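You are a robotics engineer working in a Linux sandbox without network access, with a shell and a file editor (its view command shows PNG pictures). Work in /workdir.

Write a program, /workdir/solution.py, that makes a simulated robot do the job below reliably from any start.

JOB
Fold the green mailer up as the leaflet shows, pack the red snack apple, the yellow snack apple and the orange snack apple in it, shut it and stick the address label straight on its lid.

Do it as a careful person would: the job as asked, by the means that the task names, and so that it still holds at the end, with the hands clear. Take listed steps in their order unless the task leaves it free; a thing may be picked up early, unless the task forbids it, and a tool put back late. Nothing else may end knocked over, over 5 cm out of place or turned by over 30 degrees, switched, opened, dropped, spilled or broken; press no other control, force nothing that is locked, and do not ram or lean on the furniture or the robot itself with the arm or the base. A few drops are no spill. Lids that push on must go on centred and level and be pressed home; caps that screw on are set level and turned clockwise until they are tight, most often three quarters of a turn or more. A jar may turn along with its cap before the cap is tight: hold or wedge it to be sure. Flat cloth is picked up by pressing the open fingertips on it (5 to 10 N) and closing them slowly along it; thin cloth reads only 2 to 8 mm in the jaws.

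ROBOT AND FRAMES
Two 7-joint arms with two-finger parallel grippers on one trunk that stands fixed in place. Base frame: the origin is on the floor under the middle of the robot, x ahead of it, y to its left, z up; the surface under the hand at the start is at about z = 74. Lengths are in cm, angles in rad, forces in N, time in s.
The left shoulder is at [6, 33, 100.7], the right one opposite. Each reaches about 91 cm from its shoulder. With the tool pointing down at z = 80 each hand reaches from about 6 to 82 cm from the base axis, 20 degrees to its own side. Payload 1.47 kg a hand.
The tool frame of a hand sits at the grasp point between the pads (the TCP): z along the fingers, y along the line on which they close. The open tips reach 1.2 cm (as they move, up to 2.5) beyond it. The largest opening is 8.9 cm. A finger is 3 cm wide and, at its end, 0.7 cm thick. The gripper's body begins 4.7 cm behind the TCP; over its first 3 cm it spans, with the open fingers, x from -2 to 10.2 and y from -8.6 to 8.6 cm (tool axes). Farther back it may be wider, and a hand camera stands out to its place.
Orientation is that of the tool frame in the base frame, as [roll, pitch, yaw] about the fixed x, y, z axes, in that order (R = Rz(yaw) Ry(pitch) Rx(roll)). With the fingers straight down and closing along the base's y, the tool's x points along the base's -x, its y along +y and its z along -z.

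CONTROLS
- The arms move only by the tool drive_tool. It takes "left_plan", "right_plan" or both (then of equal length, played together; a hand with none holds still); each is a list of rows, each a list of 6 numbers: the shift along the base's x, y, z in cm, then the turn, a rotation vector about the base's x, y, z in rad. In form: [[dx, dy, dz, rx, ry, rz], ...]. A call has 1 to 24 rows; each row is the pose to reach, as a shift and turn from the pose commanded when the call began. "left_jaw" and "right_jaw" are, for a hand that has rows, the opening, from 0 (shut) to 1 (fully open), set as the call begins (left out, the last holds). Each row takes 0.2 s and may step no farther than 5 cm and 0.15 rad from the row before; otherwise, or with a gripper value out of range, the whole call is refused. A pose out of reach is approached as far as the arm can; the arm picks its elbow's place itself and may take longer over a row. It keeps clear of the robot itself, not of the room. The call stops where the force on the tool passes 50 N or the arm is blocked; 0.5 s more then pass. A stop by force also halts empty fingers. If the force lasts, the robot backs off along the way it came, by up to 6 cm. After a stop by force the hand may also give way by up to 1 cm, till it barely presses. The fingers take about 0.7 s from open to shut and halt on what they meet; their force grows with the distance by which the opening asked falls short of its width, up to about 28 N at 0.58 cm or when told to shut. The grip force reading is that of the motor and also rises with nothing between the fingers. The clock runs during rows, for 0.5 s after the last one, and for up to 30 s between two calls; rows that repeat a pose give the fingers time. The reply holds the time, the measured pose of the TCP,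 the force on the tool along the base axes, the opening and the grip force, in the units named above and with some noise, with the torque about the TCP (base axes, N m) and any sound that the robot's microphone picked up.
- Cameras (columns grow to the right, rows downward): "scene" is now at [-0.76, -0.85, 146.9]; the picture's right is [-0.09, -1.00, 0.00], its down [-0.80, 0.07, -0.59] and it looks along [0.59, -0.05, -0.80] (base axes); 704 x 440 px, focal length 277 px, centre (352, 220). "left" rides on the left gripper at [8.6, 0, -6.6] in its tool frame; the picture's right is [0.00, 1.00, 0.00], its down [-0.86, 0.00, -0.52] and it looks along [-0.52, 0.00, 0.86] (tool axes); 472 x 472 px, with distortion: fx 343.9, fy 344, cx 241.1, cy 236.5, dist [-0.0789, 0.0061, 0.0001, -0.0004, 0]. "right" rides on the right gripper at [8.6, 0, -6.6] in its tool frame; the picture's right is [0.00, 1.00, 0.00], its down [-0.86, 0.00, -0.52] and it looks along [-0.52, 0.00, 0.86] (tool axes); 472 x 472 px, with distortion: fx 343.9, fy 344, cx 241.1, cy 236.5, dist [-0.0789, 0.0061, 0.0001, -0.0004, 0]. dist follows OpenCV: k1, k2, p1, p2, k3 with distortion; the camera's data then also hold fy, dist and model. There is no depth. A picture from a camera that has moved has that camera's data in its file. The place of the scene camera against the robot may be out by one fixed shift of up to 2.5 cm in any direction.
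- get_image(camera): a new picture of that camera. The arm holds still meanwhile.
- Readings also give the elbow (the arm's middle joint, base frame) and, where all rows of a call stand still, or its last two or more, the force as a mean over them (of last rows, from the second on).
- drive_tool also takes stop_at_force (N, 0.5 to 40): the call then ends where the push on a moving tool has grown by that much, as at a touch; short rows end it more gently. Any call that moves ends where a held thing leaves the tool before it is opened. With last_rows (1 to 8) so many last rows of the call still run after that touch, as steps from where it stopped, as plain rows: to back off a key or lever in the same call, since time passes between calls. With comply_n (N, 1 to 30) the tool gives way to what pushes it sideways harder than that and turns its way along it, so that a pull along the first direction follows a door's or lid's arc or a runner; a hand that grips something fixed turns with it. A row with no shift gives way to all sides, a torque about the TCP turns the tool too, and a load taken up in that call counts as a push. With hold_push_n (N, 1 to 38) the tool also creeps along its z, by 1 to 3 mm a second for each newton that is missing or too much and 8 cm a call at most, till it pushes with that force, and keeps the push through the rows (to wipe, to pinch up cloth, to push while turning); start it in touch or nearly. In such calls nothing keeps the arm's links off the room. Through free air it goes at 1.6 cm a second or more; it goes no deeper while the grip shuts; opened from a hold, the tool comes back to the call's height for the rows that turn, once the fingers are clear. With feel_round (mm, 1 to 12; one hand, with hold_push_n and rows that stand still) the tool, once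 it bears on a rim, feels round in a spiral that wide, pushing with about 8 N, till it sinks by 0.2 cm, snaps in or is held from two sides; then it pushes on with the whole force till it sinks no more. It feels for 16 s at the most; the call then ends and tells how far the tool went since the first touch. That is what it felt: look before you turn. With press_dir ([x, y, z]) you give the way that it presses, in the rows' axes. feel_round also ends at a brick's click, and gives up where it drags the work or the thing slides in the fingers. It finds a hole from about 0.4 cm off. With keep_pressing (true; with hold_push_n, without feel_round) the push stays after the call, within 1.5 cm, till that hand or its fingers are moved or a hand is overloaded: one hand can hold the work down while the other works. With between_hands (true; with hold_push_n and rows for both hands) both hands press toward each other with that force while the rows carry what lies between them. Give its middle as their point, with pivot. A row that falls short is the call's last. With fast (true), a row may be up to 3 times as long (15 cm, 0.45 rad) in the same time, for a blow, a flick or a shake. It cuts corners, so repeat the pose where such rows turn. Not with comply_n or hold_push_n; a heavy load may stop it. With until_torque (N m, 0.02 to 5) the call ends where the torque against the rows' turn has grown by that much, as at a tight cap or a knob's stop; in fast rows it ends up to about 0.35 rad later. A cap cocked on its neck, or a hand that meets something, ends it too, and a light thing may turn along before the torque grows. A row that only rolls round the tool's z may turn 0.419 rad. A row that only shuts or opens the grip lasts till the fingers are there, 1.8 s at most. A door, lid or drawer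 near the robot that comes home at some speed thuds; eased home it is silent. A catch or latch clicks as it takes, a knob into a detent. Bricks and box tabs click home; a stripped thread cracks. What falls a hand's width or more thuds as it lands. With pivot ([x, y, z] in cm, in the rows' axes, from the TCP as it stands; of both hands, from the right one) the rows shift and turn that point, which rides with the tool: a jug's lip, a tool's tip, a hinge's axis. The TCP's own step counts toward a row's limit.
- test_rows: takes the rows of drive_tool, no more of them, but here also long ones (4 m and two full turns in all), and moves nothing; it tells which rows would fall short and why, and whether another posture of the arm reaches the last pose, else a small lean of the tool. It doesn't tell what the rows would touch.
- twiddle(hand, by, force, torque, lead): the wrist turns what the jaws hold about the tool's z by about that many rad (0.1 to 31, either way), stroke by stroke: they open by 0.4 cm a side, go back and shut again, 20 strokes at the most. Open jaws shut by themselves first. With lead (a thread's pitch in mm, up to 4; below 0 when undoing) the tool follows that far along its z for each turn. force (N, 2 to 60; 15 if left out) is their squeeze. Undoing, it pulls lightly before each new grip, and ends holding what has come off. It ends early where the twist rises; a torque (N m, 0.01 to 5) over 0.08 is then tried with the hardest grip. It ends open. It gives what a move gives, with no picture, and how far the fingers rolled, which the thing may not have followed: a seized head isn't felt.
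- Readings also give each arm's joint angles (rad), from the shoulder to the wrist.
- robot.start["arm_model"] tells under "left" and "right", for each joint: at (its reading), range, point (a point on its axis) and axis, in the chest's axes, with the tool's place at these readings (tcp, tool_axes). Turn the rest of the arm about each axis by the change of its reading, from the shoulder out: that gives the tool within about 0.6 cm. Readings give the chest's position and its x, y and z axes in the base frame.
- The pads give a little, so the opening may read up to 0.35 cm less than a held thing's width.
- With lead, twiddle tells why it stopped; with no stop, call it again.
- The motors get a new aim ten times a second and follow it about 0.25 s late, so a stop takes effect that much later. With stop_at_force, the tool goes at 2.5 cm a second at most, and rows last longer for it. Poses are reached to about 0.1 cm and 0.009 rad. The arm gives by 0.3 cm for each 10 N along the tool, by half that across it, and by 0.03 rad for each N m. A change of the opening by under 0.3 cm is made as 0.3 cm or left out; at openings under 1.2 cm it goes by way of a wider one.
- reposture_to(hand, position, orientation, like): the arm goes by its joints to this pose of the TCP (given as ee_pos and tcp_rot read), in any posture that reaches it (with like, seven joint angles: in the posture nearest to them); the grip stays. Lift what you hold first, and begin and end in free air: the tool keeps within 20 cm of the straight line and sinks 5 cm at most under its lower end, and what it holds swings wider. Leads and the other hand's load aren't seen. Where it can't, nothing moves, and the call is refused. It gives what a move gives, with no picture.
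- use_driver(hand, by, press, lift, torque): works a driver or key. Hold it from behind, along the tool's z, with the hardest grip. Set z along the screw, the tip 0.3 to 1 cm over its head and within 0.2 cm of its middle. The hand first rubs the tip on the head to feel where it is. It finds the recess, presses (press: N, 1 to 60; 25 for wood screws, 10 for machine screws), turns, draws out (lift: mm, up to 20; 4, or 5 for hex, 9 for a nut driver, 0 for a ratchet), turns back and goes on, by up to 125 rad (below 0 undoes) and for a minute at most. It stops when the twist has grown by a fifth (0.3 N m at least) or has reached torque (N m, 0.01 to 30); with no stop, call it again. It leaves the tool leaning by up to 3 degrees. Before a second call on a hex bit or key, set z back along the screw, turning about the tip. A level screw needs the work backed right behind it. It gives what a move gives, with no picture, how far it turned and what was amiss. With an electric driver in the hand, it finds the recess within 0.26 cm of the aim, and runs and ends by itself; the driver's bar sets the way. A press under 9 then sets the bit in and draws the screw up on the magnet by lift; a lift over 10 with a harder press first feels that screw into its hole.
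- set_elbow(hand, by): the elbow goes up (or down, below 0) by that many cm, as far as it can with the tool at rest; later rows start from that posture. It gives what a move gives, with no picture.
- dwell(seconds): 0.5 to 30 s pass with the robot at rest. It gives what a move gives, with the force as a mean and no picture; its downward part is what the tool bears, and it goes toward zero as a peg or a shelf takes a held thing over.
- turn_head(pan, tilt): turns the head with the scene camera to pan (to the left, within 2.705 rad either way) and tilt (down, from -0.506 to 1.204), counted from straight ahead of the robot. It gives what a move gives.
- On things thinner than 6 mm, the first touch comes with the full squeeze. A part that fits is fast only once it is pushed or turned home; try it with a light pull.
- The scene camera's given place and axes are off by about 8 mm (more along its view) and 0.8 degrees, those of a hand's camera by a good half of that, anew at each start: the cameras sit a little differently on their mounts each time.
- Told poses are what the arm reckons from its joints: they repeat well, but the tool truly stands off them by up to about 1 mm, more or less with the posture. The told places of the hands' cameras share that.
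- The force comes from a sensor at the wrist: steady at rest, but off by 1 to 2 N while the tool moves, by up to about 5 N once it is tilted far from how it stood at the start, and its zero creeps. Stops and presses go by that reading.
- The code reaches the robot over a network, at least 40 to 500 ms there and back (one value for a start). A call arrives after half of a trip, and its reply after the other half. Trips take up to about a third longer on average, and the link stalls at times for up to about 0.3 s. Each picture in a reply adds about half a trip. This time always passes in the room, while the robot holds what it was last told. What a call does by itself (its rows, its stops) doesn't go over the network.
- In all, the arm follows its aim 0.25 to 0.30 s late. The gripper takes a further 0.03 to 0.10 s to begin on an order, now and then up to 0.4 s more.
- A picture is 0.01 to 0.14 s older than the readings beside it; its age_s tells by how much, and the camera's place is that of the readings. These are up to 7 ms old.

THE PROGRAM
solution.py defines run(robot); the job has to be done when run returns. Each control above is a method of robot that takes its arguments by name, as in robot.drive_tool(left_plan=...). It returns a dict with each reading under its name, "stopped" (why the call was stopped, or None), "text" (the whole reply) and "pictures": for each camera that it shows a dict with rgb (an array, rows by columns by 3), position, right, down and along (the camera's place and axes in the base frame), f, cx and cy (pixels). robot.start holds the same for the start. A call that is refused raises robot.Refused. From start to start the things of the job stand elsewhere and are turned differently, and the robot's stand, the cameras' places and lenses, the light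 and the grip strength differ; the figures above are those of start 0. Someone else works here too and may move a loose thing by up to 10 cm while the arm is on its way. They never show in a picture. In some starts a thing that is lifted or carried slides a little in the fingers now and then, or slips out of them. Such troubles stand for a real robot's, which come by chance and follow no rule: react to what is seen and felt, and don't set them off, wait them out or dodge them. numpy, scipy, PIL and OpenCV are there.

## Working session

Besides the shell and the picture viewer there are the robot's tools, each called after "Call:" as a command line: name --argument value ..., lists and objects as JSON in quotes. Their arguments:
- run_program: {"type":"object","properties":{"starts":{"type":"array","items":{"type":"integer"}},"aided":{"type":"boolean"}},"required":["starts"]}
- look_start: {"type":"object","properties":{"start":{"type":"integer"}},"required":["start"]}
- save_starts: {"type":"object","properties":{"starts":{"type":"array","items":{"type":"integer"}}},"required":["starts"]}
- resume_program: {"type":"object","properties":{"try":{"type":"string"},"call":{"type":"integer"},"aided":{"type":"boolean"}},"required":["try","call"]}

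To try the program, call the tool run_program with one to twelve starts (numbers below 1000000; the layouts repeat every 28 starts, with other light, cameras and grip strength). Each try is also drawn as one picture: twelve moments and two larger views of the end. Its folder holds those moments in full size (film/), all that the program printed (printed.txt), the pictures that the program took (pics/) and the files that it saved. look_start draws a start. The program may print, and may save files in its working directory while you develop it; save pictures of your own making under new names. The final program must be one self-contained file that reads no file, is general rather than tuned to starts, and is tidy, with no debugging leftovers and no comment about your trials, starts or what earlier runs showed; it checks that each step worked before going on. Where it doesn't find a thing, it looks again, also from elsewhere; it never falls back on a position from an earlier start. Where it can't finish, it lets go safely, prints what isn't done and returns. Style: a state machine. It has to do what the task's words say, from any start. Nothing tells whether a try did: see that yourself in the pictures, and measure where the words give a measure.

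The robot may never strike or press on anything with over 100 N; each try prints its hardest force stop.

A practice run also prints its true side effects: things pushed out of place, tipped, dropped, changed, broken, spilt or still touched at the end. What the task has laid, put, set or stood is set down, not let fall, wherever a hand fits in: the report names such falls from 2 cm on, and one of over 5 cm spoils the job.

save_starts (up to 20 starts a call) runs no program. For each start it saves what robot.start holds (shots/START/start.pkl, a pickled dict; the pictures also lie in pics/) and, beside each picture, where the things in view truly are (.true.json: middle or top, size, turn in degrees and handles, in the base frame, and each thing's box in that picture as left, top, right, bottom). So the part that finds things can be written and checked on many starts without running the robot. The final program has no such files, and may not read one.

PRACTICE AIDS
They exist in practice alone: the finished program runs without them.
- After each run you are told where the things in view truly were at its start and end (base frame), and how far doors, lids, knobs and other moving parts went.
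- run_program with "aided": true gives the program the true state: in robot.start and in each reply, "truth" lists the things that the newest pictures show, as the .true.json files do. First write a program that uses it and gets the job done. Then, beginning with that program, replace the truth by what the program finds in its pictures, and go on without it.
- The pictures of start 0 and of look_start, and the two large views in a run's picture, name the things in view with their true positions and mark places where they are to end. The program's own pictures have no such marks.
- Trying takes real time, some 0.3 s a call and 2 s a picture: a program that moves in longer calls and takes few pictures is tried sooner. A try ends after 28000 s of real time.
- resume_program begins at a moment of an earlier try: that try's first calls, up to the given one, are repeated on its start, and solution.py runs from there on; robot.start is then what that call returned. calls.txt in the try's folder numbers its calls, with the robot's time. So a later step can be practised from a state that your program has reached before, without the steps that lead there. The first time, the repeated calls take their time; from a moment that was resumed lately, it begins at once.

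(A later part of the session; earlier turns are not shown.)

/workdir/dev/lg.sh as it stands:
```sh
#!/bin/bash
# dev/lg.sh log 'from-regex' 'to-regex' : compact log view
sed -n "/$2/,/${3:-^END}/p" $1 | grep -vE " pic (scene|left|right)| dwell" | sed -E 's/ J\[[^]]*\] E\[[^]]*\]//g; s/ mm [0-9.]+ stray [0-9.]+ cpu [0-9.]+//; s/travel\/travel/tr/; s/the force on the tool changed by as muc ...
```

```bash
cd /workdir && grep PLAN runs/049_start14/log.txt | cut -c1-700; W=230 dev/lg.sh runs/049_start14/log.txt '== left flap' 'TROUBLE' | sed -E 's/RfrontE.*Louter/Louter/'
```

```text
PLAN edge [-0.01 32.07] right -74.25 feeder [48.16 23.59 74.  ] -76.40490744794634 (48.4, 23.8, 81.5, -77.0, 0) [(48.9, -54.8, 76.5), (50.7, -44.4, 76.6), (61.1, -47.5, 76.6)] {'back wall': ('r', 40, -8, -90), 'front wall': ('l', 40, -8, -90), 'right ears': ('r', 48, -10, -90), 'left ears': ('l', 48, -16, -90), 'left flap': ('l', 40, -12, -90), 'left latch': ('l', 48, -10, -90), 'right flap': ('r', 48, 0, -90), 'right latch': ('r', 48, 0, -90), 'pack': ('r', 48, 0, -90), 'close': ('r', 48, 0, -90)}
== left flap call 155 t=281 apples [[49.1, -54.6], [61.4, -47.7], [53.3, -47.2]]
 157 285s stand_aside/tr L [-56.05 -5.45 38.5 ] F[0 1 0] g0.0
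 158 288s flap/ready/hold R [2.19 8.78 13.4 ] F[0 0 1] g0.32
 159 291s lookout/tr L [-17.96 -3.06 16.94] F[0 0 1] g0.0
SEE 161 (38.58,-13.29,-86.0) err [-0.01 -0.29 0.8 ] -1.0 tilt 3 | front=79 back=52/48 lid=0/6 RfrontE=92 RbackE=95/93 LfrontE=92/92 LbackE=95/94
 162 295s nudge_front_wall/tr L [-14. -11.04 12. ] F[2 0 0] g0.0
 163 296s flap/stand_front_wall/nudge_front_wall L [-7. -10.57 5.45] F[2 0 0] g0.0
 164 298s flap/stand_front_wall/nudge_front_wall L [-7.04 -7.94 5.47] F[2 -1 0] g0.0
 165 300s flap/stand_front_wall/nudge_front_wall L [-15.02 -11.09 13.94] F[2 -1 0] g0.0
 166 303s lookout/tr L [-17.92 -2.96 17.02] F[1 0 0] g0.0
SEE 168 (38.58,-13.27,-86.0) err [0.01 -0.29 0.7 ] -1.0 tilt 3 | front=86 back=52/48 lid=0/6 Louter=0/2 LfrontE=92/92 LbackE=95/94
 169 307s raise_side/tr L [-26.53 -0.05 10.97] F[2 0 0] g0.0
 170 309s flap/raise_side R [6.87 16.8 17.29] F[0 0 -1] g0.32
 171 310s flap/raise_side L [-23.69 -0.07 0.92] F[-1 -2 0] g0.0
 172 312s flap/raise_side R [7.22 17.1 13.66] F[5 4 6] g0.32
 173 315s flap/raise_side/stand_back_wall l [-23.91 0.04 1.03] F[-5 0 1] g0.0 R [6.89 5.66 17.41] F[12 0 13] g0.35
 174 316s raise_side/stand_back_wall/bear l [-23.94 0.04 1.03] F[-6 -1 2] g0.0 R [6.89 5.63 17.36] F[13 0 14] g0.35
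 175 317s flap/raise_side/stand_back_wall l [-23.98 0.05 1.01] F[-7 0 2] g0.0 R [6.94 6.68 17.32] F[12 1 12] g0.32
 176 322s flap/raise_side L [-5.69 -1.06 8.28] F[1 -1 2] g0.0 r [6.16 6.31 16.92] F[3 -1 4] g0.32
 177 324s flap/raise_side L [-5.68 -1.03 6.39] F[2 -1 2] g0.0 r [6.16 6.31 16.92] F[2 0 3] g0.32
 178 326s flap/raise_side L [-18.08 -1.57 16.93] F[2 -1 0] g0.0
 179 329s lookout/tr L [-17.99 -3.01 16.94] F[0 0 0] g0.0
SEE 181 (37.93,-12.34,-88.8) err [-0.14 -0.12 0.2 ] -0.2 tilt 0 | front=86 back=88/78 lid=3/12 Louter=46/47 Ltop=52/32 Linner=5/24 LfrontE=92/92 LbackE=95
== left latch call 181 t=329 apples [[49.1, -54.6], [61.4, -47.7], [53.3, -47.2]]
 183 333s stand_aside/tr L [-50.33 0.07 38.55] F[1 1 0] g0.0
 184 335s latch/ready/hold R [4.92 15.81 16.94] F[0 -1 0] g0.32
 185 339s lookout/tr L [-18.13 -3.03 17.02] F[0 0 0] g0.0
SEE 187 (46.61,-10.26,-89.1) err [-0.06 -0.01 0.2 ] 0.1 tilt 0 | front=88 back=88/79 lid=3/11 Louter=46/47 Ltop=52/32 Linner=0/24 LfrontE=92 LbackE=95
 188 342s latch/stand_back_wall R [6.78 6.05 16.95] F[-1 0 4] g0.32
 189 342s latch/stand_back_wall/bear R [6.78 6.1 16.94] F[0 -1 8] g0.32
 190 343s latch/stand_back_wall/bear R [6.77 6.18 16.93] F[0 0 9] g0.32
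 191 345s latch/stand_back_wall R [6.77 7.2 16.95] F[-1 1 6] g0.29
SEE 193 (47.12,-10.14,-89.3) err [-0.04 -0.02 0.1 ] -0.7 tilt 0 | front=88 back=88/82 lid=3/10 Louter=46/46 Ltop=52/32 Linner=0/24 LfrontE=92 LbackE=95
 194 352s latch_side/tr L [-20.44 -1.27 17.16] F[0 0 0] g6.53 r [6.87 6.7 16.95] F[0 1 7] g0.29
 195 354s latch_side/tr L [-21.31 -1.05 16.95] F[0 0 1] g6.53 r [6.87 6.7 16.95] F[-1 1 7] g0.29
 196 356s latch/latch_side L [-15.22 -1.05 9.77] F[0 1 1] g6.53 r [6.87 6.7 16.95] F[-1 1 7] g0.29
 197 360s latch/latch_side L [-9.18 -1.02 5.33] F[1 0 2] g6.53 r [6.87 6.71 16.95] F[-1 1 7] g0.29
 198 361s latch/latch_side L [-7.94 -1.05 4.43] F[1 0 2] g5.57 r [6.87 6.7 16.95] F[-1 1 8] g0.29
 199 362s latch/latch_side L [-8.3 -1.04 3.43] F[1 0 2] g4.76 r [6.87 6.7 16.95] F[0 1 7] g0.29
 200 364s latch/latch_side L [-8.69 -1.05 2.25] F[1 0 2] g4.0 r [6.87 6.69 16.95] F[-1 0 7] g0.29
 201 365s latch/latch_side L [-8.8 -0.98 0.96] F[2 0 2] g3.71 r [6.87 6.69 16.95] F[0 0 7] g0.29
 202 366s latch/latch_side L [-9.08 -1.04 0.94] F[2 0 0] g3.04 r [6.83 6.69 16.95] F[-1 1 7] g0.32
 203 368s latch/latch_side L [-9.44 -1.02 0.94] F[0 0 1] g2.23 r [6.86 6.68 16.95] F[0 0 7] g0.32
 204 370s latch/latch_side L [-9.77 -0.94 0.96] F[1 1 1] g1.68 STOP stopped in row 1 (left hand): the held thing left the tool; the commanded pose is now the 
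 205 370s latch/latch_side L [-9.75 -0.95 0.96] F[1 1 1] g1.68
 206 371s latch/latch_side L [-10.02 -1.07 0.92] F[1 1 1] g0.93
 207 372s latch/latch_side L [-9.99 -0.98 0.91] F[0 -1 6] g0.93
 208 374s latch/latch_side/grip L [-9.99 -0.99 1.02] F[1 0 1] g4.03
 209 377s latch/latch_side L [-18. -4.06 16.71] F[0 0 1] g4.0
 210 382s lookout/tr L [-17.99 -3.31 16.86] F[0 0 0] g0.0
 211 385s lookout/tr L [-18.02 -2.98 16.95] F[0 0 0] g0.0
SEE 213 (47.18,-10.02,-89.5) err [-0.02 0.02 0.2 ] -0.5 tilt 0 | front=86 back=88/82 lid=3/8 Louter=52 Ltop=55/41 Linner=45/63 LfrontE=92/89 LbackE=95
TROUBLE left latch ('outer', -1) stands at 52 degrees
```

```bash
cd /workdir && W=200 dev/lg.sh runs/049_start14/log.txt '== left ears' '== left flap' | sed -E 's/RfrontE.*Louter/Louter/'; for s in 7 1 8 14 3 10 12 0; do echo "#### $s"; W=400 dev/lg.sh runs/049_start$s/log.txt '== left ears' '== place' | grep -E "^SEE|^==" | sed -E 's/[RL](front|back)E=[0-9\/-]+ ?//g; s/apples.*//; s/SEE //' | cut -c1-170; done
```

```text
== left ears call 116 t=208 apples [[49.1, -54.6], [51.0, -44.4], [61.4, -47.7]]
 118 215s pick/tr R [34.62 2.92 13.73] F[0 0 0] g8.87
 120 217s clear_way/pick/take_apple R [34.87 2.58 8.74] F[0 0 0] g8.87
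 121 220s clear_way/pick/take_apple R [34.86 2.57 2.71] F[0 0 0] g8.87
 122 222s pick/take_apple/grip R [34.86 2.58 1.74] F[0 0 0] g5.25
 123 223s clear_way/pick/take_apple R [34.84 2.51 12.72] F[0 0 0] g5.25
 124 226s park/tr R [37.46 5.28 10.73] F[0 1 -1] g5.25
 125 227s clear_way/park/set_apple_down R [37.48 5.23 4.22] F[0 1 -1] g5.25
 126 230s clear_way/park/set_apple_down R [37.47 5.22 1.72] F[0 1 0] g5.25 STOP stopped in row 8 (right hand): 
 127 231s park/set_apple_down/grip R [37.47 5.22 2.33] F[0 0 0] g7.8
 128 232s clear_way/park/set_apple_down R [37.37 5.2 9.83] F[0 0 0] g7.8
 129 233s ready/clear_way/park R [37.39 5.23 13.38] F[0 1 0] g7.8
 130 235s hold/stand_aside/let_go L [-6.81 16.25 13.38] F[3 0 0] g0.32
 131 236s let_go/leave_lid/grip L [-6.87 16.25 13.38] F[3 0 0] g4.0
 132 238s stand_aside/let_go/leave_lid L [-19.18 18.78 19.48] F[4 0 -1] g4.0
 133 241s stand_aside/tr L [-47.84 -10.94 38.58] F[0 1 0] g4.0
 134 244s poise_at_lid/tr R [18.04 18.4 18.19] F[0 0 0] g6.99
SEE 136 (48.05,-9.83,-90.1) err [-0.03 0.05 0.2 ] 0.1 tilt 0 | front=82 back=52/51 RfrontE=92/90 RbackE=95/93 LfrontE=-41
 137 246s ready/hold/grip_lid R [7.53 16.32 13.44] F[0 0 0] g6.99
 138 248s hold/grip_lid/grip R [6.93 16.21 13.3 ] F[0 0 0] g0.29
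 139 250s ears/ready/hold R [13.1 16.22 13.32] F[0 0 0] g0.32
 140 253s lookout/tr L [-18.05 -2.95 16.98] F[0 0 0] g0.0
SEE 142 (47.94,-15.86,-90.1) err [0.04 0.06 0.2 ] 0.1 tilt 0 | front=82 back=52/52 RfrontE=92 RbackE=95/93 LfrontE=-41/-35
 143 257s fold_ears/tr L [-17.12 -12.94 12.07] F[1 1 0] g0.0
 144 259s ears/fold_ears L [-13.35 -9.03 2.21] F[2 0 0] g0.0
 145 264s ears/fold_ears/flatten L [-6.36 -4.07 2.12] F[2 1 0] g0.0
 146 265s ears/fold_ears/flatten L [-6.22 -4.89 2.11] F[2 1 0] g0.0
 147 267s ears/fold_ears/flatten L [-12.32 -2.73 2.17] F[2 0 0] g0.0
 148 270s ears/fold_ears L [-13.58 11.2 1.32] F[2 0 0] g0.0
 149 273s ears/fold_ears/flatten L [-6.33 6.64 4.43] F[-2 -4 4] g0.0 r [7.35 16.44 13.32] F[4 3 1] g0.32
 150 274s ears/fold_ears/flatten L [-6.24 6.98 4.13] F[-3 -5 5] g0.0 r [7.41 16.48 13.27] F[4 4 0] g0.29
 151 276s ears/fold_ears/flatten L [-12.27 5.65 5.08] F[2 0 0] g0.0
 152 278s ears/fold_ears L [-19.97 -2.08 13.97] F[2 0 0] g0.0
 153 281s lookout/tr L [-17.98 -2.99 16.97] F[0 0 0] g0.0
SEE 155 (46.88,-17.42,-85.4) err [0.05 -0.28 0.9 ] -1.6 tilt 4 | front=79 back=52/48 lid=0/7 RfrontE=92 RbackE=95/93 LfrontE=92/92 LbackE=95/94
== left flap call 155 t=281 apples [[49.1, -54.6], [61.4, -47.7], [53.3, -47.2]]
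#### 7
== left ears call 127 t=244 
148 (47.97,0.09,-90.3) err [0.29 0.03 0.2 ] 0.3 tilt 0 | front=84 back=53/53 
154 (48.06,-12.01,-90.3) err [0.19 0.04 0.2 ] 0.3 tilt 0 | front=84 back=53/53 
167 (48.00,-12.04,-90.4) err [0.16 -0. 0.2 ] 0.4 tilt 0 | front=78 back=53/53 
== left flap call 167 t=322 
172 (47.99,-12.05,-90.3) err [0.15 0.01 0.2 ] 0.3 tilt 0 | front=78 back=53/53 
179 (48.04,-12.03,-90.4) err [0.17 0.06 0.1 ] 0.4 tilt 0 | front=89 back=53/53 
193 (48.01,-11.92,-90.1) err [0.28 -0.01 0.2 ] 0.1 tilt 0 | front=89 back=88/88 lid=3/4 Louter=49/48 Ltop=52/49 Linner=-2/5 
== left latch call 193 t=368 
198 (47.90,-11.94,-90.4) err [0.26 0.1 0.2 ] 0.4 tilt 0 | front=89 back=88/88 lid=3/3 Louter=49/47 Ltop=52/49 Linner=-3/5 
203 (47.95,-11.88,-90.4) err [0.22 0.05 0.2 ] 0.4 tilt 0 | front=89 back=88/88 lid=3/4 Louter=49/47 Ltop=52/48 Linner=-3/5 
222 (47.90,-11.91,-90.4) err [0.19 0. 0.2 ] 0.4 tilt 0 | front=89 back=88/87 lid=3/4 Louter=90/90 Ltop=81/80 Linner=99/99 
231 (47.90,-11.93,-90.3) err [0.17 0. 0.2 ] 0.3 tilt 0 | front=89 back=88/88 lid=3/3 Louter=90/90 Ltop=81/86 Linner=99/93 
== right flap call 231 t=439 
240 (47.88,-12.03,-90.2) err [0.07 0.02 0.1 ] 0.2 tilt 0 | front=89/88 back=87/88 lid=3/1 Louter=90/90 Ltop=81/86 Linner=99/93 
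246 (48.07,0.23,-90.5) err [0.23 0.14 0.2 ] 0.5 tilt 0 | front=91 back=87/88 lid=3/2 Louter=90/90 Ltop=81/86 Linner=99/93 
260 (48.14,0.37,-90.8) err [0.37 -0.03 0.2 ] 0.8 tilt 0 | front=91 back=88 lid=3/1 Router=46 Rtop=52/50 Rinner=5/5 Louter=90/90 Ltop=81/86 Linner=99/93 
== right latch call 260 t=495 
266 (48.14,0.40,-90.7) err [0.3 0.06 0.2 ] 0.7 tilt 0 | front=88 back=88 lid=3/1 Router=46 Rtop=52/50 Rinner=5/5 Louter=90/90 Ltop=81/86 Linner=99/93 
272 (48.21,0.33,-90.8) err [0.33 -0. 0.2 ] 0.8 tilt 0 | front=88 back=88 lid=3/2 Router=46 Rtop=52/50 Rinner=5/5 Louter=90/90 Ltop=81/86 Linner=99/93 
293 (48.17,0.18,-90.8) err [0.08 0.03 0.2 ] -0.2 tilt 0 | front=92 back=88/90 lid=3/1 Router=90 Rtop=81/80 Rinner=99 Louter=90/90 Ltop=81/86 Linner=99/93 
== place call 293 t=550 
#### 1
== left ears call 128 t=225 
136 (47.95,0.16,-90.2) err [0.16 -0.15 0.2 ] 0.2 tilt 0 | front=80 back=51/50 
142 (48.12,-9.95,-90.2) err [0.15 -0.12 0.2 ] 0.2 tilt 0 | front=80 back=51/51 
155 (48.16,-10.02,-90.4) err [0.08 -0.06 0.2 ] -0.6 tilt 0 | front=76 back=51/50 
== left flap call 155 t=275 
160 (47.99,-9.99,-90.1) err [0.11 -0.09 0.2 ] 0.1 tilt 0 | front=74 back=51/50 
167 (48.05,-10.00,-90.1) err [0.1 -0.15 0.2 ] 0.1 tilt 0 | front=85 back=51/51 
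180 (47.85,-9.94,-89.4) err [0.16 -0.05 0.1 ] -0.6 tilt 0 | front=85 back=88/87 lid=3/4 Louter=48 Ltop=52/48 Linner=1/7 
== left latch call 180 t=315 
185 (47.85,-9.93,-89.5) err [0.17 -0.05 0.2 ] -0.5 tilt 0 | front=86 back=88/87 lid=3/4 Louter=48 Ltop=52/48 Linner=1/7 
191 (47.89,-9.91,-89.5) err [0.19 -0.09 0.2 ] -0.5 tilt 0 | front=86 back=88/87 lid=3/4 Louter=48 Ltop=52/48 Linner=1/7 
210 (47.85,-9.81,-89.5) err [0.19 -0.05 0.2 ] -0.5 tilt 0 | front=86 back=88/87 lid=3/4 Louter=90/90 Ltop=81/79 Linner=99 
219 (48.05,-9.90,-89.6) err [0.1 -0.05 0.2 ] -0.4 tilt 0 | front=86 back=88/89 lid=3/2 Louter=90/90 Ltop=81/89 Linner=99 
== right flap call 219 t=383 
228 (48.18,-9.82,-90.4) err [0.28 -0.18 0.1 ] 0.4 tilt 0 | front=86 back=88/89 lid=3/1 Louter=90/90 Ltop=81/89 Linner=99/91 
234 (48.02,-0.17,-89.7) err [0.03 0.18 0.2 ] -0.3 tilt 0 | front=91 back=88/89 lid=3/2 Louter=90/90 Ltop=81/89 Linner=99/91 
248 (48.20,-0.00,-90.2) err [0.3 0. 0.2] 0.2 tilt 0 | front=91 back=88 lid=3/2 Router=46 Rtop=52/50 Rinner=0/4 Louter=90/90 Ltop=81/89 Linner=99/91 
== right latch call 248 t=433 
253 (48.16,0.01,-90.1) err [0.21 0.04 0.2 ] 0.1 tilt 0 | front=91 back=88 lid=3/2 Router=46 Rtop=52/50 Rinner=0/4 Louter=90/90 Ltop=81/89 Linner=99/91 
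259 (48.20,0.05,-90.1) err [0.25 0. 0.2 ] 0.1 tilt 0 | front=91 back=88 lid=3/2 Router=46 Rtop=52/50 Rinner=0/4 Louter=90/90 Ltop=81/89 Linner=99/91 
279 (48.21,-0.14,-90.3) err [0.06 -0.01 0.2 ] 0.3 tilt 0 | front=89 back=88/90 lid=3/2 Router=90 Rtop=81/80 Rinner=99 Louter=90/90 Ltop=81/89 Linner=99/91 
289 (48.34,-0.08,-90.4) err [0.12 -0.04 0.2 ] 0.4 tilt 0 | front=89 back=88/90 lid=3/1 Router=90 Rtop=81/91 Rinner=99 Louter=90/90 Ltop=81/89 Linner=99/91 
== place call 289 t=505 
#### 8
== left ears call 156 t=306 
164 (48.04,0.13,-90.3) err [-0.07 -0.04 0.2 ] 0.3 tilt 0 | front=83 back=51/51 
170 (47.93,0.05,-89.8) err [0.05 0.07 0.2 ] -0.2 tilt 0 | front=83 back=51/52 
183 (47.84,-0.01,-89.8) err [-0.01 0.06 0.2 ] -0.2 tilt 0 | front=75 back=51/51 
== left flap call 183 t=357 
188 (47.84,-0.02,-89.8) err [-0.02 0.06 0.2 ] -0.2 tilt 0 | front=77 back=51/51 
195 (47.86,0.01,-89.8) err [0.01 0.04 0.2 ] -0.2 tilt 0 | front=89 back=51/51 
209 (47.97,0.09,-89.7) err [-0.11 0.03 0.1 ] 0.7 tilt 0 | front=89 back=88/89 lid=3/3 Louter=47 Ltop=52/50 Linner=3/3 
== left latch call 209 t=402 
214 (47.89,0.12,-90.1) err [-0.08 0.01 0.2 ] 0.1 tilt 0 | front=87 back=88/88 lid=3/3 Louter=47 Ltop=52/50 Linner=3/3 
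220 (48.00,0.13,-90.0) err [-0.07 0.1 0.1 ] 0.0 tilt 0 | front=87 back=88/88 lid=3/3 Louter=47 Ltop=52/50 Linner=3/3 
239 (48.04,0.23,-90.2) err [0.03 0.06 0.1 ] 0.2 tilt 0 | front=90 back=88/88 lid=3/4 Louter=90/90 Ltop=81/80 Linner=99 
248 (48.00,0.21,-90.1) err [0.01 0.1 0.2 ] 0.1 tilt 0 | front=90 back=88/89 lid=3/3 Louter=90/90 Ltop=81/88 Linner=99 
== right flap call 248 t=473 
257 (48.00,0.06,-90.0) err [-0.14 0.1 0.1 ] -0.0 tilt 0 | front=90/88 back=88/89 lid=3/1 Louter=90/90 Ltop=81/88 Linner=99/91 
263 (47.98,0.17,-89.8) err [-0.03 0.12 0.2 ] -0.2 tilt 0 | front=91 back=88/89 lid=3/2 Louter=90/90 Ltop=81/88 Linner=99/91 
277 (48.01,0.18,-90.6) err [-0.12 -0.01 0.2 ] -0.4 tilt 0 | front=91 back=88 lid=3/2 Router=48 Rtop=52/50 Rinner=-2/2 Louter=90/90 Ltop=81/88 Linner=99/91 
== right latch call 277 t=527 
282 (48.02,0.17,-90.3) err [-0.13 -0.02 0.2 ] 0.3 tilt 0 | front=89 back=88 lid=3/1 Router=48 Rtop=52/50 Rinner=-2/2 Louter=90/90 Ltop=81/88 Linner=99/91 
289 (48.18,0.12,-90.2) err [-0.08 -0.08 0.2 ] 0.2 tilt 1 | front=89 back=88 lid=3/2 Router=48 Rtop=52/50 Rinner=-2/2 Louter=90/90 Ltop=81/88 Linner=99/91 
308 (48.12,-0.01,-90.5) err [-0.11 -0.02 0.1 ] 0.5 tilt 0 | front=91 back=88/90 lid=3/2 Router=90 Rtop=81/80 Rinner=99 Louter=90/90 Ltop=81/88 Linner=99/91 
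317 (48.14,0.02,-90.4) err [-0.08 0.06 0.1 ] 0.4 tilt 0 | front=91 back=88/90 lid=3/1 Router=90 Rtop=81/89 Rinner=99 Louter=90/90 Ltop=81/88 Linner=99/91 
== place call 317 t=601 
#### 14
== left ears call 116 t=208 
136 (48.05,-9.83,-90.1) err [-0.03 0.05 0.2 ] 0.1 tilt 0 | front=82 back=52/51 
142 (47.94,-15.86,-90.1) err [0.04 0.06 0.2 ] 0.1 tilt 0 | front=82 back=52/52 
155 (46.88,-17.42,-85.4) err [0.05 -0.28 0.9 ] -1.6 tilt 4 | front=79 back=52/48 lid=0/7 
== left flap call 155 t=281 
161 (38.58,-13.29,-86.0) err [-0.01 -0.29 0.8 ] -1.0 tilt 3 | front=79 back=52/48 lid=0/6 
168 (38.58,-13.27,-86.0) err [0.01 -0.29 0.7 ] -1.0 tilt 3 | front=86 back=52/48 lid=0/6 Louter=0/2 
181 (37.93,-12.34,-88.8) err [-0.14 -0.12 0.2 ] -0.2 tilt 0 | front=86 back=88/78 lid=3/12 Louter=46/47 Ltop=52/32 Linner=5/24 
== left latch call 181 t=329 
187 (46.61,-10.26,-89.1) err [-0.06 -0.01 0.2 ] 0.1 tilt 0 | front=88 back=88/79 lid=3/11 Louter=46/47 Ltop=52/32 Linner=0/24 
193 (47.12,-10.14,-89.3) err [-0.04 -0.02 0.1 ] -0.7 tilt 0 | front=88 back=88/82 lid=3/10 Louter=46/46 Ltop=52/32 Linner=0/24 
213 (47.18,-10.02,-89.5) err [-0.02 0.02 0.2 ] -0.5 tilt 0 | front=86 back=88/82 lid=3/8 Louter=52 Ltop=55/41 Linner=45/63 
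217 (47.20,-10.11,-89.6) err [-0.11 0. 0.2 ] -0.4 tilt 0 | front=86/85 back=88/82 lid=3/8 Louter=52 Ltop=55 Linner=45 
220 (47.15,-10.02,-89.5) err [0.08 0.05 0.2 ] -0.5 tilt 0 | front=86 back=88/82 lid=3/9 Louter=52/51 Ltop=55/41 Linner=45/63 
== left latch call 221 t=400 
227 (47.18,-10.20,-89.9) err [-0.1 0.02 0.2 ] -0.1 tilt 0 | front=88 back=88/82 lid=3/9 Louter=50/51 Ltop=55/41 Linner=45/63 
233 (47.15,-10.23,-89.7) err [-0.12 0.05 0.2 ] -0.3 tilt 0 | front=88 back=88/80 lid=3/12 Louter=50/51 Ltop=55/41 Linner=45/63 
246 (47.67,-10.04,-89.9) err [0.06 0.03 0.1 ] -0.1 tilt 0 | front=88 back=88 lid=3 Louter=52 Ltop=55 Linner=45 
249 (47.68,-8.65,-90.0) err [1.45 0.02 0.1 ] -0.0 tilt 0 | front=89/85 back=88/52 lid=3/4 Louter=90/51 Ltop=81/41 Linner=99/62 
== left latch call 250 t=454 
== right flap call 250 t=454 
254 (47.56,-7.93,-89.8) err [2.17 0.13 0.1 ] -0.2 tilt 0 | front=89 back=59/52 lid=3/4 Louter=90/51 Ltop=81/41 Linner=99/62 
260 (47.93,-2.88,-87.5) err [-0.07 0.08 0.1 ] -0.5 tilt 0 | front=89 back=59/56 lid=3/6 Louter=90 Ltop=81/41 Linner=99/62 Lwing=0/-2
274 (47.63,-2.34,-89.9) err [-0.24 0.07 0.1 ] -1.1 tilt 0 | front=89 back=88 lid=3/8 Router=49 Rtop=52/44 Rinner=3/16 Louter=90/50 Ltop=81/41 Linner=99/62 
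== right latch call 274 t=495 
279 (47.56,-2.55,-89.6) err [-0.35 0.04 0.1 ] -0.4 tilt 0 | front=89 back=88 lid=3/8 Router=50 Rtop=52/44 Rinner=2/16 Louter=90/50 Ltop=81/41 Linner=99/62 
286 (47.55,-2.56,-89.7) err [-0.36 0.05 0.1 ] -0.3 tilt 0 | front=89 back=88 lid=3/10 Router=50 Rtop=52/44 Rinner=2/16 Louter=90/50 Ltop=81/41 Linner=99/62 
305 (47.69,-2.82,-87.8) err [-0.12 0.12 0.2 ] -0.2 tilt 0 | front=88 back=88 lid=3/10 Router=52 Rtop=55/44 Rinner=45/62 Louter=90/50 Ltop=81/41 Linner=99/62 
309 (47.70,-2.88,-87.7) err [-0.17 0.1 0.2 ] -0.3 tilt 0 | front=88/85 back=88/81 lid=3/10 Router=52 Rtop=55 Rinner=45 Louter=90/50 Ltop=81/41 Linner=99/62 
312 (47.71,-2.82,-87.7) err [-0.12 0.1 0.2 ] -0.3 tilt 0 | front=88 back=88 lid=3/10 Router=52 Rtop=55/44 Rinner=45/62 Louter=90/50 Ltop=81/41 Linner=99/62 
== right latch call 313 t=561 
318 (47.72,-2.85,-87.8) err [-0.25 0.09 0.2 ] -0.2 tilt 0 | front=89 back=88 lid=3/9 Router=53 Rtop=55/44 Rinner=43/62 Louter=90/50 Ltop=81/41 Linner=99/62 Lwing=0/-2
325 (47.69,-2.82,-87.9) err [-0.22 0.12 0.2 ] -0.1 tilt 0 | front=89 back=88 lid=3/12 Router=53 Rtop=55/44 Rinner=43/62 Louter=90/50 Ltop=81/41 Linner=99/62 
337 (47.69,-2.82,-87.9) err [0.22 -1.59 0.1 ] 5.9 tilt 0 | front=89 back=89 lid=3 Router=53 Rtop=55/44 Rinner=43/61 Louter=90 Ltop=81/41 Linner=99 
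340 (47.69,-2.82,-87.9) err [0.22 -1.59 0.1 ] 5.9 tilt 0 | front=89/85 back=89/54 lid=3/5 Router=53/50 Rtop=55/44 Rinner=43/61 Louter=90 Ltop=81 Linner=99 
== right latch call 340 t=609 
344 (45.96,-3.42,-81.6) err [-0.29 0.19 0.1 ] -0.4 tilt 0 | front=85 back=56 lid=3 Router=52/50 Rtop=55/44 Rinner=45/61 Louter=90 Ltop=81/41 Linner=99/62 
347 (45.99,-3.44,-81.2) err [-0.31 0.16 0.1 ] -0.8 tilt 0 | front=85 back=56 lid=3 Router=52/50 Rtop=55/44 Rinner=45/61 Louter=90 Ltop=81 Linner=99 
354 (47.90,0.13,-89.9) err [-0.17 0.1 0.2 ] -0.1 tilt 0 | front=89 back=56/55 lid=3/4 Router=51/50 Rtop=55/44 Rinner=48/61 Louter=90 Ltop=81 Linner=99/62 
360 (47.84,-0.03,-89.3) err [-0.23 0.17 0.1 ] -0.7 tilt 0 | front=89 back=88 lid=3/7 Router=51 Rtop=55/44 Rinner=48/61 Louter=90/50 Ltop=81/41 Linner=99/62 
373 (47.84,-0.03,-89.3) err [-0.95 -2.12 0.1 ] 11.3 tilt 0 | front=89 back=89 lid=3 Router=51 Rtop=55/44 Rinner=48/59 Louter=90 Ltop=81/41 Linner=99/62 
376 (47.84,-0.03,-89.3) err [-0.95 -2.12 0.1 ] 11.3 tilt 0 | front=89/86 back=89/54 lid=3/5 Router=51/50 Rtop=55/44 Rinner=48/59 Louter=90 Ltop=81 Linner=99 
#### 3
== left ears call 146 t=256 
154 (47.97,-3.85,-90.2) err [-0.05 0.13 0.2 ] 0.2 tilt 0 | front=83 back=52/52 
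160 (47.97,-9.87,-90.3) err [0.03 0.13 0.2 ] 0.3 tilt 0 | front=83 back=52/52 
173 (47.91,-9.92,-90.2) err [0.08 0.09 0.2 ] 0.2 tilt 0 | front=79 back=52/52 
== left flap call 173 t=305 
179 (44.98,-19.89,-90.3) err [0.01 0.12 0.2 ] 0.3 tilt 0 | front=78 back=52/52 
187 (44.96,-19.90,-90.3) err [-0. 0.14 0.1 ] 0.3 tilt 0 | front=89 back=52/52 
202 (44.85,-20.06,-90.2) err [-0.06 0.05 0.2 ] 0.2 tilt 0 | front=89 back=88/88 lid=3/4 Louter=47/47 Ltop=52/50 Linner=0/3 
== left latch call 202 t=355 
209 (47.35,-10.04,-90.0) err [-0.04 0.05 0.2 ] 0.0 tilt 0 | front=87 back=88/85 lid=3/6 Louter=47/47 Ltop=52/50 Linner=-1/3 
215 (47.78,-10.01,-90.1) err [-0.01 0.12 0.2 ] 0.1 tilt 0 | front=87 back=88/87 lid=3/4 Louter=47 Ltop=52/50 Linner=-1/3 
235 (47.76,-9.95,-90.0) err [0.05 0.04 0.2 ] 0.0 tilt 0 | front=89 back=88/87 lid=3/4 Louter=90/90 Ltop=81/80 Linner=99 
== right flap call 235 t=409 
244 (47.76,-10.06,-89.9) err [-0.06 0.04 0.1 ] -0.1 tilt 0 | front=89 back=88/88 lid=3/1 Louter=90/90 Ltop=81/80 Linner=99/99 
251 (47.91,0.14,-89.8) err [-0.06 0.19 0.2 ] -0.2 tilt 0 | front=91 back=88/89 lid=3/2 Louter=90/90 Ltop=81/80 Linner=99/99 
265 (47.92,0.10,-90.6) err [-0.1 0.18 0.2 ] -0.4 tilt 0 | front=91 back=88/90 lid=3/1 Router=48 Rtop=52/50 Rinner=1/4 Louter=90/90 Ltop=81/81 Linner=99/99 
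== right latch call 265 t=460 
270 (47.92,0.18,-90.2) err [-0.12 0.18 0.2 ] 0.2 tilt 0 | front=89 back=88/90 lid=3/1 Router=48 Rtop=52/50 Rinner=2/4 Louter=90/90 Ltop=81/81 Linner=99/99 
276 (48.02,0.08,-90.2) err [-0.12 0.08 0.2 ] -0.8 tilt 0 | front=89 back=88/90 lid=3/2 Router=48 Rtop=52/50 Rinner=2/4 Louter=90/90 Ltop=81/81 Linner=99/99 
295 (47.98,-0.01,-90.4) err [-0.11 0.12 0.2 ] -0.6 tilt 0 | front=90 back=88/90 lid=3/1 Router=90/90 Rtop=81/80 Rinner=99 Louter=90/90 Ltop=81/81 Linner=99/99 
== place call 295 t=504 
#### 10
== left ears call 158 t=293 
166 (47.87,-1.94,-89.9) err [0.06 0.13 0.2 ] -0.1 tilt 0 | front=82 back=51/51 
172 (47.97,-10.10,-90.0) err [0.1 0.13 0.2 ] 0.0 tilt 0 | front=82 back=51/52 
186 (48.04,-10.18,-90.3) err [0.02 0.16 0.2 ] 0.3 tilt 0 | front=77 back=51/50 
== left flap call 186 t=345 
192 (47.95,-18.16,-90.2) err [0.04 0.15 0.1 ] 0.2 tilt 0 | front=75 back=51/51 
199 (47.96,-18.12,-90.2) err [0.08 0.14 0.1 ] 0.2 tilt 0 | front=89 back=51/51 
213 (47.96,-18.17,-89.8) err [0.13 0.14 0.2 ] -0.2 tilt 0 | front=89 back=88/88 lid=3/4 Louter=48 Ltop=52/49 Linner=-1/6 
== left latch call 213 t=394 
218 (47.76,-18.15,-89.9) err [0.15 0.14 0.2 ] -0.1 tilt 1 | front=87 back=88/87 lid=3/3 Louter=48 Ltop=52/49 Linner=-0/6 
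225 (48.02,-18.09,-90.0) err [0.21 0.08 0.1 ] -0.0 tilt 0 | front=87 back=88/88 lid=3/3 Louter=48 Ltop=52/49 Linner=-0/6 
244 (47.97,-18.10,-89.8) err [0. 0.03 0.2 ] -0.2 tilt 0 | front=87 back=88/88 lid=3/4 Louter=90/90 Ltop=81/80 Linner=99 
253 (47.96,-18.12,-89.7) err [0.08 0.04 0.2 ] -0.3 tilt 0 | front=87 back=88/88 lid=3/3 Louter=90/90 Ltop=81/84 Linner=99 
== right flap call 253 t=465 
262 (47.98,-18.32,-90.1) err [-0.02 0.02 0.1 ] 0.1 tilt 0 | front=87/88 back=88/88 lid=3/1 Louter=90/90 Ltop=81/84 Linner=99/95 
268 (47.90,0.10,-89.6) err [0.1 0.2 0.2] -0.4 tilt 0 | front=92 back=88/89 lid=3/2 Louter=90/90 Ltop=81/84 Linner=99/95 
285 (48.32,1.19,-91.2) err [0.08 0.18 0.1 ] 0.2 tilt 0 | front=92 back=88/91 lid=3/2 Router=2 Rinner=-5 Louter=90/90 Ltop=81/84 Linner=99/95 Lwing=0/2
289 (48.33,1.18,-91.2) err [0.08 0.17 0.1 ] 0.2 tilt 0 | front=92/88 back=88/91 lid=3/2 Router=2 Rinner=-5 Louter=90/90 Ltop=81/84 Linner=99/95 Lwing=0/2
292 (48.31,1.15,-90.9) err [0.05 0.19 0.1 ] -0.1 tilt 0 | front=92 back=88/91 lid=3/2 Router=2 Rinner=-5 Louter=90/90 Ltop=81/84 Linner=99/95 Lwing=0/2
== right flap call 293 t=533 
298 (48.06,0.94,-89.6) err [0.04 0.24 0.1 ] -0.4 tilt 0 | front=91 back=88/91 lid=3/0 Router=2 Rinner=-5 Louter=90/90 Ltop=81/84 Linner=99/95 
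312 (48.06,0.98,-90.0) err [0.08 0.14 0.2 ] -0.0 tilt 0 | front=91 back=88 lid=3/1 Router=48 Rtop=52/50 Louter=90/90 Ltop=81/84 Linner=99/95 
== right latch call 312 t=563 
317 (48.05,0.99,-89.9) err [0.09 0.15 0.1 ] -0.1 tilt 0 | front=93 back=88 lid=3/1 Router=47 Rtop=52/50 Louter=90/90 Ltop=81/84 Linner=99/95 
324 (48.10,0.97,-89.7) err [0.07 0.2 0.2 ] -0.3 tilt 0 | front=93 back=88 lid=3/1 Router=47 Rtop=52/50 Louter=90/90 Ltop=81/84 Linner=99/95 
343 (48.15,0.96,-89.7) err [0.06 0.15 0.2 ] -0.3 tilt 0 | front=93 back=88/90 lid=3/1 Router=90 Rtop=81/80 Rinner=99 Louter=90/90 Ltop=81/84 Linner=99/95 
== place call 343 t=610 
#### 12
== left ears call 156 t=264 
164 (47.87,0.19,-90.4) err [0.09 0.03 0.2 ] 0.4 tilt 0 | front=82 back=52/52 
170 (47.97,-9.97,-89.9) err [0.03 0.13 0.2 ] -0.1 tilt 0 | front=82 back=52/52 
183 (47.94,-10.04,-89.8) err [-0.04 0.06 0.2 ] -0.2 tilt 0 | front=78 back=52/52 
== left flap call 183 t=315 
188 (47.93,-10.05,-89.9) err [-0.05 0.07 0.2 ] -0.1 tilt 0 | front=78 back=52/52 
195 (47.95,-10.03,-89.8) err [-0.03 0.05 0.2 ] -0.2 tilt 0 | front=86 back=52/52 
210 (47.82,-9.98,-89.5) err [0.12 0.08 0.2 ] -0.5 tilt 0 | front=86 back=88/88 lid=3/3 Louter=49 Ltop=52/48 Linner=-2/6 
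== left latch call 210 t=356 
215 (47.64,-9.92,-89.9) err [0.18 0.06 0.2 ] -0.1 tilt 0 | front=86 back=88/88 lid=3/3 Louter=48 Ltop=52/48 Linner=-2/6 
221 (47.77,-9.87,-89.7) err [0.13 0.13 0.1 ] -0.3 tilt 0 | front=86 back=88/87 lid=3/4 Louter=48 Ltop=52/47 Linner=-2/6 
240 (47.72,-9.83,-89.7) err [0.07 0.08 0.2 ] -0.3 tilt 0 | front=87 back=88/88 lid=3/3 Louter=90/90 Ltop=81/80 Linner=99 
249 (47.74,-9.78,-89.6) err [0.12 0.06 0.2 ] -0.4 tilt 0 | front=87 back=88/89 lid=3/2 Louter=90/90 Ltop=81/86 Linner=99 
== right flap call 249 t=420 
281 (48.01,-9.90,-90.4) err [0.2 -0.01 0.1 ] 0.4 tilt 0 | front=87 back=88 lid=3/1 Louter=90/90 Ltop=81/86 Linner=99/93 
288 (47.84,-0.04,-89.8) err [0.06 0.26 0.2 ] -0.2 tilt 1 | front=90 back=88/89 lid=3/2 Louter=90/90 Ltop=81/86 Linner=99/93 
303 (47.86,0.04,-90.5) err [0.14 0.14 0.2 ] -0.5 tilt 0 | front=90 back=88 lid=3/2 Router=47 Rtop=52/50 Rinner=0/5 Louter=90/90 Ltop=81/86 Linner=99/93 
== right latch call 303 t=505 
308 (47.91,0.08,-90.2) err [0.18 0.19 0.2 ] 0.2 tilt 0 | front=89 back=88 lid=3/1 Router=47 Rtop=52/50 Rinner=-0/5 Louter=90/90 Ltop=81/86 Linner=99/93 
315 (48.07,0.10,-90.1) err [0.2 0.03 0.2 ] 0.1 tilt 1 | front=89 back=88 lid=3/2 Router=47 Rtop=52/50 Rinner=-0/5 Louter=90/90 Ltop=81/86 Linner=99/93 
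334 (48.04,-0.02,-90.6) err [0.08 0.07 0.2 ] 0.6 tilt 0 | front=90 back=88/90 lid=3/2 Router=90 Rtop=81/80 Rinner=99 Louter=90/90 Ltop=81/86 Linner=99/93 
== place call 334 t=551 
#### 0
== left ears call 126 t=244 
158 (47.95,-5.86,-90.3) err [0.04 -0.05 0.2 ] 0.3 tilt 0 | front=83 back=52/51 
164 (47.97,-16.03,-90.1) err [-0.03 0.03 0.2 ] 0.1 tilt 0 | front=83 back=52/52 
178 (48.09,-16.10,-90.5) err [-0. 0.01 0.2 ] 0.5 tilt 0 | front=77 back=52/51 
== left flap call 178 t=343 
183 (47.99,-16.00,-90.5) err [-0.1 0.01 0.2 ] 0.5 tilt 0 | front=75 back=52/51 
190 (47.99,-16.04,-90.2) err [-0.04 0.01 0.2 ] 0.2 tilt 0 | front=87 back=52/52 
204 (47.93,-15.90,-89.9) err [0.1 0.07 0.2 ] -0.1 tilt 0 | front=87 back=88/88 lid=3/3 Louter=49/48 Ltop=52/50 Linner=-3/1 
== left latch call 204 t=390 
209 (47.71,-15.89,-90.0) err [0.01 0.09 0.2 ] 0.0 tilt 0 | front=87 back=88/88 lid=3/3 Louter=49/47 Ltop=52/50 Linner=-2/1 
214 (47.95,-15.85,-90.2) err [0.05 0.05 0.2 ] 0.2 tilt 0 | front=87 back=88/88 lid=3/3 Louter=49/47 Ltop=52/50 Linner=-2/1 
234 (47.93,-15.84,-90.1) err [-0.04 0.07 0.2 ] 0.1 tilt 0 | front=88 back=88/88 lid=3/4 Louter=90/90 Ltop=81/80 Linner=99/100 
243 (47.92,-15.86,-90.1) err [0.04 -0.02 0.2 ] 0.1 tilt 0 | front=88 back=88/88 lid=3/3 Louter=90/90 Ltop=81/85 Linner=99/95 
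== right flap call 243 t=468 
252 (47.91,-16.03,-90.0) err [-0.13 -0.01 0.1 ] -0.0 tilt 0 | front=88/88 back=88/88 lid=3/1 Louter=90/90 Ltop=81/85 Linner=99/95 
258 (48.09,0.16,-90.2) err [-0.04 0.01 0.2 ] 0.2 tilt 0 | front=91 back=88/89 lid=3/2 Louter=90/90 Ltop=81/85 Linner=99/95 
276 (48.45,0.86,-90.9) err [0.06 -0.05 0.2 ] 0.9 tilt 0 | front=91 back=88 lid=3/2 Router=48 Rtop=52/50 Rinner=2/7 Louter=90/90 Ltop=81/85 Linner=99/95 
== right latch call 276 t=528 
281 (48.22,0.92,-90.7) err [0.12 -0.12 0.1 ] 0.7 tilt 0 | front=89 back=88 lid=3/0 Router=48 Rtop=52/50 Rinner=2/7 Louter=90/90 Ltop=81/85 Linner=99/95 
287 (48.24,0.92,-90.6) err [0.12 -0.03 0.2 ] 0.6 tilt 0 | front=89 back=88 lid=3/1 Router=48 Rtop=52/50 Rinner=2/7 Louter=90/90 Ltop=81/85 Linner=99/95 
308 (48.22,0.92,-90.8) err [0.02 -0.02 0.2 ] 0.8 tilt 0 | front=89 back=88/90 lid=3/1 Router=90 Rtop=81/79 Rinner=99 Louter=90/90 Ltop=81/85 Linner=99/95 
318 (48.23,0.90,-90.8) err [0. -0.03 0.2 ] 0.8 tilt 0 | front=89 back=88/90 lid=3/1 Router=90 Rtop=81/82 Rinner=99 Louter=90/90 Ltop=81/85 Linner=99/95 
== place call 318 t=609 
```

```bash
cd /workdir
W=130 dev/lg.sh runs/049_start10/log.txt '== right flap call 253' 'TROUBLE' | grep raise_side; echo; W=130 dev/lg.sh runs/049_start0/log.txt '== right flap' '== right latch' | grep raise_side; echo;  W=130 dev/lg.sh runs/049_start3/log.txt '== right flap' '== right latch' | grep raise_side; echo; W=150 dev/lg.sh runs/049_start10/log.txt '== peel' '== stick' | grep -E "peel_label|TROUBLE|LABEL"; W=150 dev/lg.sh runs/049_start12/log.txt '== slide' '== back wall' | grep -E "SEE|steer|TROUBLE"
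```

```text
 269 495s raise_side/tr R [26.58 -0. 10.99] F[-1 0 1] g0.0
 270 496s flap/raise_side L [-6.77 6.22 21. ] F[0 1 0] g0.29
 271 498s flap/raise_side R [23.76 0.03 0.93] F[1 0 0] g0.0
 272 499s flap/raise_side L [-7.12 6.44 18.69] F[-6 1 30] g0.32
 273 501s flap/raise_side/stand_back_wall L [-7.1 5.14 18.55] F[-6 0 27] g0.32
 274 502s raise_side/stand_back_wall/bear L [-7.07 5.13 18.38] F[-6 -1 30] g0.32
 275 503s raise_side/stand_back_wall/bear L [-7.05 5.17 18.11] F[-6 0 31] g0.32
 276 504s raise_side/stand_back_wall/bear L [-7.02 5.17 17.74] F[-4 0 30] g0.32
 277 504s raise_side/stand_back_wall/bear L [-6.99 5.18 17.47] F[-4 0 30] g0.32
 278 505s raise_side/stand_back_wall/bear L [-6.96 5.13 17.19] F[-4 1 30] g0.32
 279 507s flap/raise_side/stand_back_wall L [-6.92 6.13 17.25] F[-2 3 29] g0.32
 280 512s flap/raise_side l [-6.91 6.09 17.2 ] F[-3 3 28] g0.32 R [5.72 -1. 8.33] F[-1 0 1] g0.0
 281 513s flap/raise_side l [-6.9 6.08 17.19] F[-2 3 29] g0.32 R [5.74 -0.98 6.34] F[-1 0 1] g0.0
 282 516s flap/raise_side l [-6.9 6.1 17.18] F[-3 3 29] g0.32 R [18.05 -1.59 17. ] F[-1 0 0] g0.0

 259 500s raise_side/tr R [26.47 -0.01 11.01] F[0 0 -1] g0.0
 260 502s flap/raise_side L [-6.83 5.81 20.97] F[2 -1 1] g0.29
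 261 503s flap/raise_side R [23.69 -0.04 0.95] F[1 0 -1] g0.0
 262 505s flap/raise_side L [-6.99 6.22 18.5 ] F[-5 -1 31] g0.32
 263 507s flap/raise_side/stand_back_wall L [-6.99 5. 18.35] F[-5 -3 31] g0.32
 264 508s raise_side/stand_back_wall/bear L [-6.94 4.95 18.19] F[-3 -2 32] g0.32
 265 509s raise_side/stand_back_wall/bear L [-6.9 4.89 17.92] F[-4 -2 32] g0.32
 266 510s raise_side/stand_back_wall/bear L [-6.85 4.9 17.67] F[-3 -2 32] g0.32
 267 511s raise_side/stand_back_wall/bear L [-6.82 4.89 17.44] F[-2 -2 32] g0.32
 268 512s raise_side/stand_back_wall/bear L [-6.77 4.87 17.23] F[-1 -1 33] g0.32
 269 513s flap/raise_side/stand_back_wall L [-6.76 5.9 17.2 ] F[-1 0 31] g0.32
 270 518s flap/raise_side l [-6.75 5.86 17.18] F[-1 0 31] g0.32 R [5.71 -1.02 8.31] F[2 0 1] g0.0
 271 520s flap/raise_side l [-6.75 5.86 17.18] F[-1 0 30] g0.32 R [5.6 -0.99 6.52] F[0 0 5] g0.0
 272 523s flap/raise_side l [-6.74 5.86 17.17] F[-1 0 30] g0.32 R [17.99 -1.42 17. ] F[0 -1 -1] g0.0

 252 438s raise_side/tr R [26.52 0.05 10.98] F[0 0 1] g0.0
 253 440s flap/raise_side L [-6.84 6.26 20.94] F[-1 -1 -2] g0.31
 254 441s flap/raise_side R [23.69 0.05 1.04] F[0 0 0] g0.0
 255 443s flap/raise_side L [-6.84 6.22 16.92] F[-1 -1 0] g0.28
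 256 444s flap/raise_side/stand_back_wall L [-6.89 4.93 16.9 ] F[-1 -1 0] g0.28
 257 445s raise_side/stand_back_wall/bear L [-6.83 4.99 16.85] F[-3 -2 6] g0.28
 258 446s raise_side/stand_back_wall/bear L [-6.82 4.99 16.85] F[-3 -3 9] g0.31
 259 448s flap/raise_side/stand_back_wall L [-6.81 6. 16.92] F[-2 -1 8] g0.31
 260 452s flap/raise_side l [-6.8 5.96 16.92] F[-3 -2 8] g0.31 R [5.77 -0.98 8.37] F[2 0 2] g0.0
 261 454s flap/raise_side l [-6.8 5.97 16.92] F[-2 -1 8] g0.31 R [5.78 -0.99 6.48] F[1 0 6] g0.0
 262 456s flap/raise_side l [-6.79 5.98 16.92] F[-3 -2 9] g0.31 R [18.05 -1.56 17.11] F[0 -1 0] g0.0

LABEL 506 66 {'x': 48.12, 'y': 32.66, 'yaw': -81.06} truth (48.1, 32.6, 81.5, -81.0, 0) (48.2, -5.8, 74.1, -92.0, 0)
LABEL 510 69 {'x': 48.14, 'y': 32.52, 'yaw': -80.99} truth (48.1, 32.6, 81.5, -81.0, 0) (48.2, -5.8, 74.1, -92.0, 0)
 511 911s peel/peel_label L [-39.99 -7.62 10.07] F[0 1 1] g4.35
 512 912s peel/peel_label L [-40.52 -4.58 8.89] F[0 1 1] g4.35
 513 913s peel/peel_label/grip L [-40.48 -4.54 8.83] F[-1 2 1] g0.03
 514 915s peel/peel_label L [-40.27 -4.45 9.12] F[0 1 1] g0.03 STOP stopped in row 4 (left hand): 
TROUBLE peel the label does not come off
LABEL 526 66 {'x': 48.15, 'y': 32.36, 'yaw': -80.77} truth (48.1, 32.3, 81.6, -81.0, 0) (48.2, -5.8, 74.1, -92.0, 0)
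LABEL 530 69 {'x': 48.2, 'y': 32.27, 'yaw': -80.8} truth (48.1, 32.3, 81.6, -81.0, 0) (48.2, -5.8, 74.1, -92.0, 0)
 531 950s peel/peel_label L [-39.63 -7.47 10.04] F[0 1 1] g4.35
 532 951s peel/peel_label L [-40.14 -4.52 8.79] F[0 1 1] g4.35
 533 953s peel/peel_label/grip L [-40.11 -4.47 8.74] F[-1 3 1] g0.03
 534 955s peel/peel_label L [-38.82 -3.24 11.28] F[0 1 1] g0.03
 535 957s peel/peel_label L [-38.11 -4.15 21.82] F[0 1 1] g0.03
SEE 23 (56.65,-8.22,-104.9) err [0.18 -0. 0.1 ] -0.1 tilt 0 | 
 24 54s slide/steer_blank L [-14.86 13.69 2.29] F[0 0 0] g0.0 R [14.85 13.61 2.08] F[0 0 0] g0.0
 25 56s slide/steer_blank L [-14.83 13.72 0.4 ] F[0 0 0] g0.0 R [14.83 13.62 0.31] F[0 0 0] g0.0
 26 58s slide/steer_blank L [-12.95 13.23 0.1 ] F[-1 0 3] g0.0 R [12.91 13.16 0.04] F[2 0 3] g0.0
 27 62s slide/steer_blank L [-19.49 -8.55 0.26] F[0 3 9] g0.0 R [5.44 -2.22 0.03] F[3 2 4] g0.0
 28 63s slide/steer_blank L [-21.41 -8.9 0.27] F[2 0 4] g0.0 R [7.13 -1.27 0.25] F[0 0 0] g0.0
 29 65s slide/steer_blank L [-21.52 -8.81 9.11] F[0 0 0] g0.0 R [7.1 -1.27 9.04] F[0 0 0] g0.0
SEE 32 (41.98,3.17,-97.7) err [0.17 0.04 0.2 ] -0.3 tilt 0 | 
TROUBLE slide the blank did not follow the fingers
SEE 39 (41.91,3.13,-97.7) err [0.12 0.1 0.2 ] -0.3 tilt 0 | 
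SEE 42 (41.92,3.11,-97.6) err [0.09 0.1 0.2 ] -0.4 tilt 0 | 
SEE 49 (41.97,3.15,-97.7) err [0.15 0.05 0.2 ] -0.3 tilt 0 | 
 50 90s slide/steer_blank L [-14.88 13.71 2.07] F[0 0 0] g0.0 R [14.84 13.58 2.04] F[0 0 0] g0.0
 51 92s slide/steer_blank L [-14.87 13.69 0.2 ] F[0 0 0] g0.0 R [14.72 13.68 0.2 ] F[0 0 0] g0.0
 52 94s slide/steer_blank L [-13.01 13.3 -0.02] F[-3 0 5] g0.0 R [12.9 13.23 0.03] F[4 0 6] g0.0
 53 95s slide/steer_blank L [-11.21 9.94 -0.01] F[-3 2 4] g0.0 R [14.24 13.13 0.02] F[-1 -1 5] g0.0
 54 96s slide/steer_blank L [-13.17 10.02 0.13] F[0 0 0] g0.0 R [16.22 13.87 0.1 ] F[0 0 0] g0.0
 55 98s slide/steer_blank L [-13.18 10.03 9.1 ] F[0 0 0] g0.0 R [16.19 13.91 9.04] F[0 1 0] g0.0
SEE 58 (40.28,1.23,-89.8) err [0.13 0.01 0.2 ] -0.2 tilt 0 | 
```

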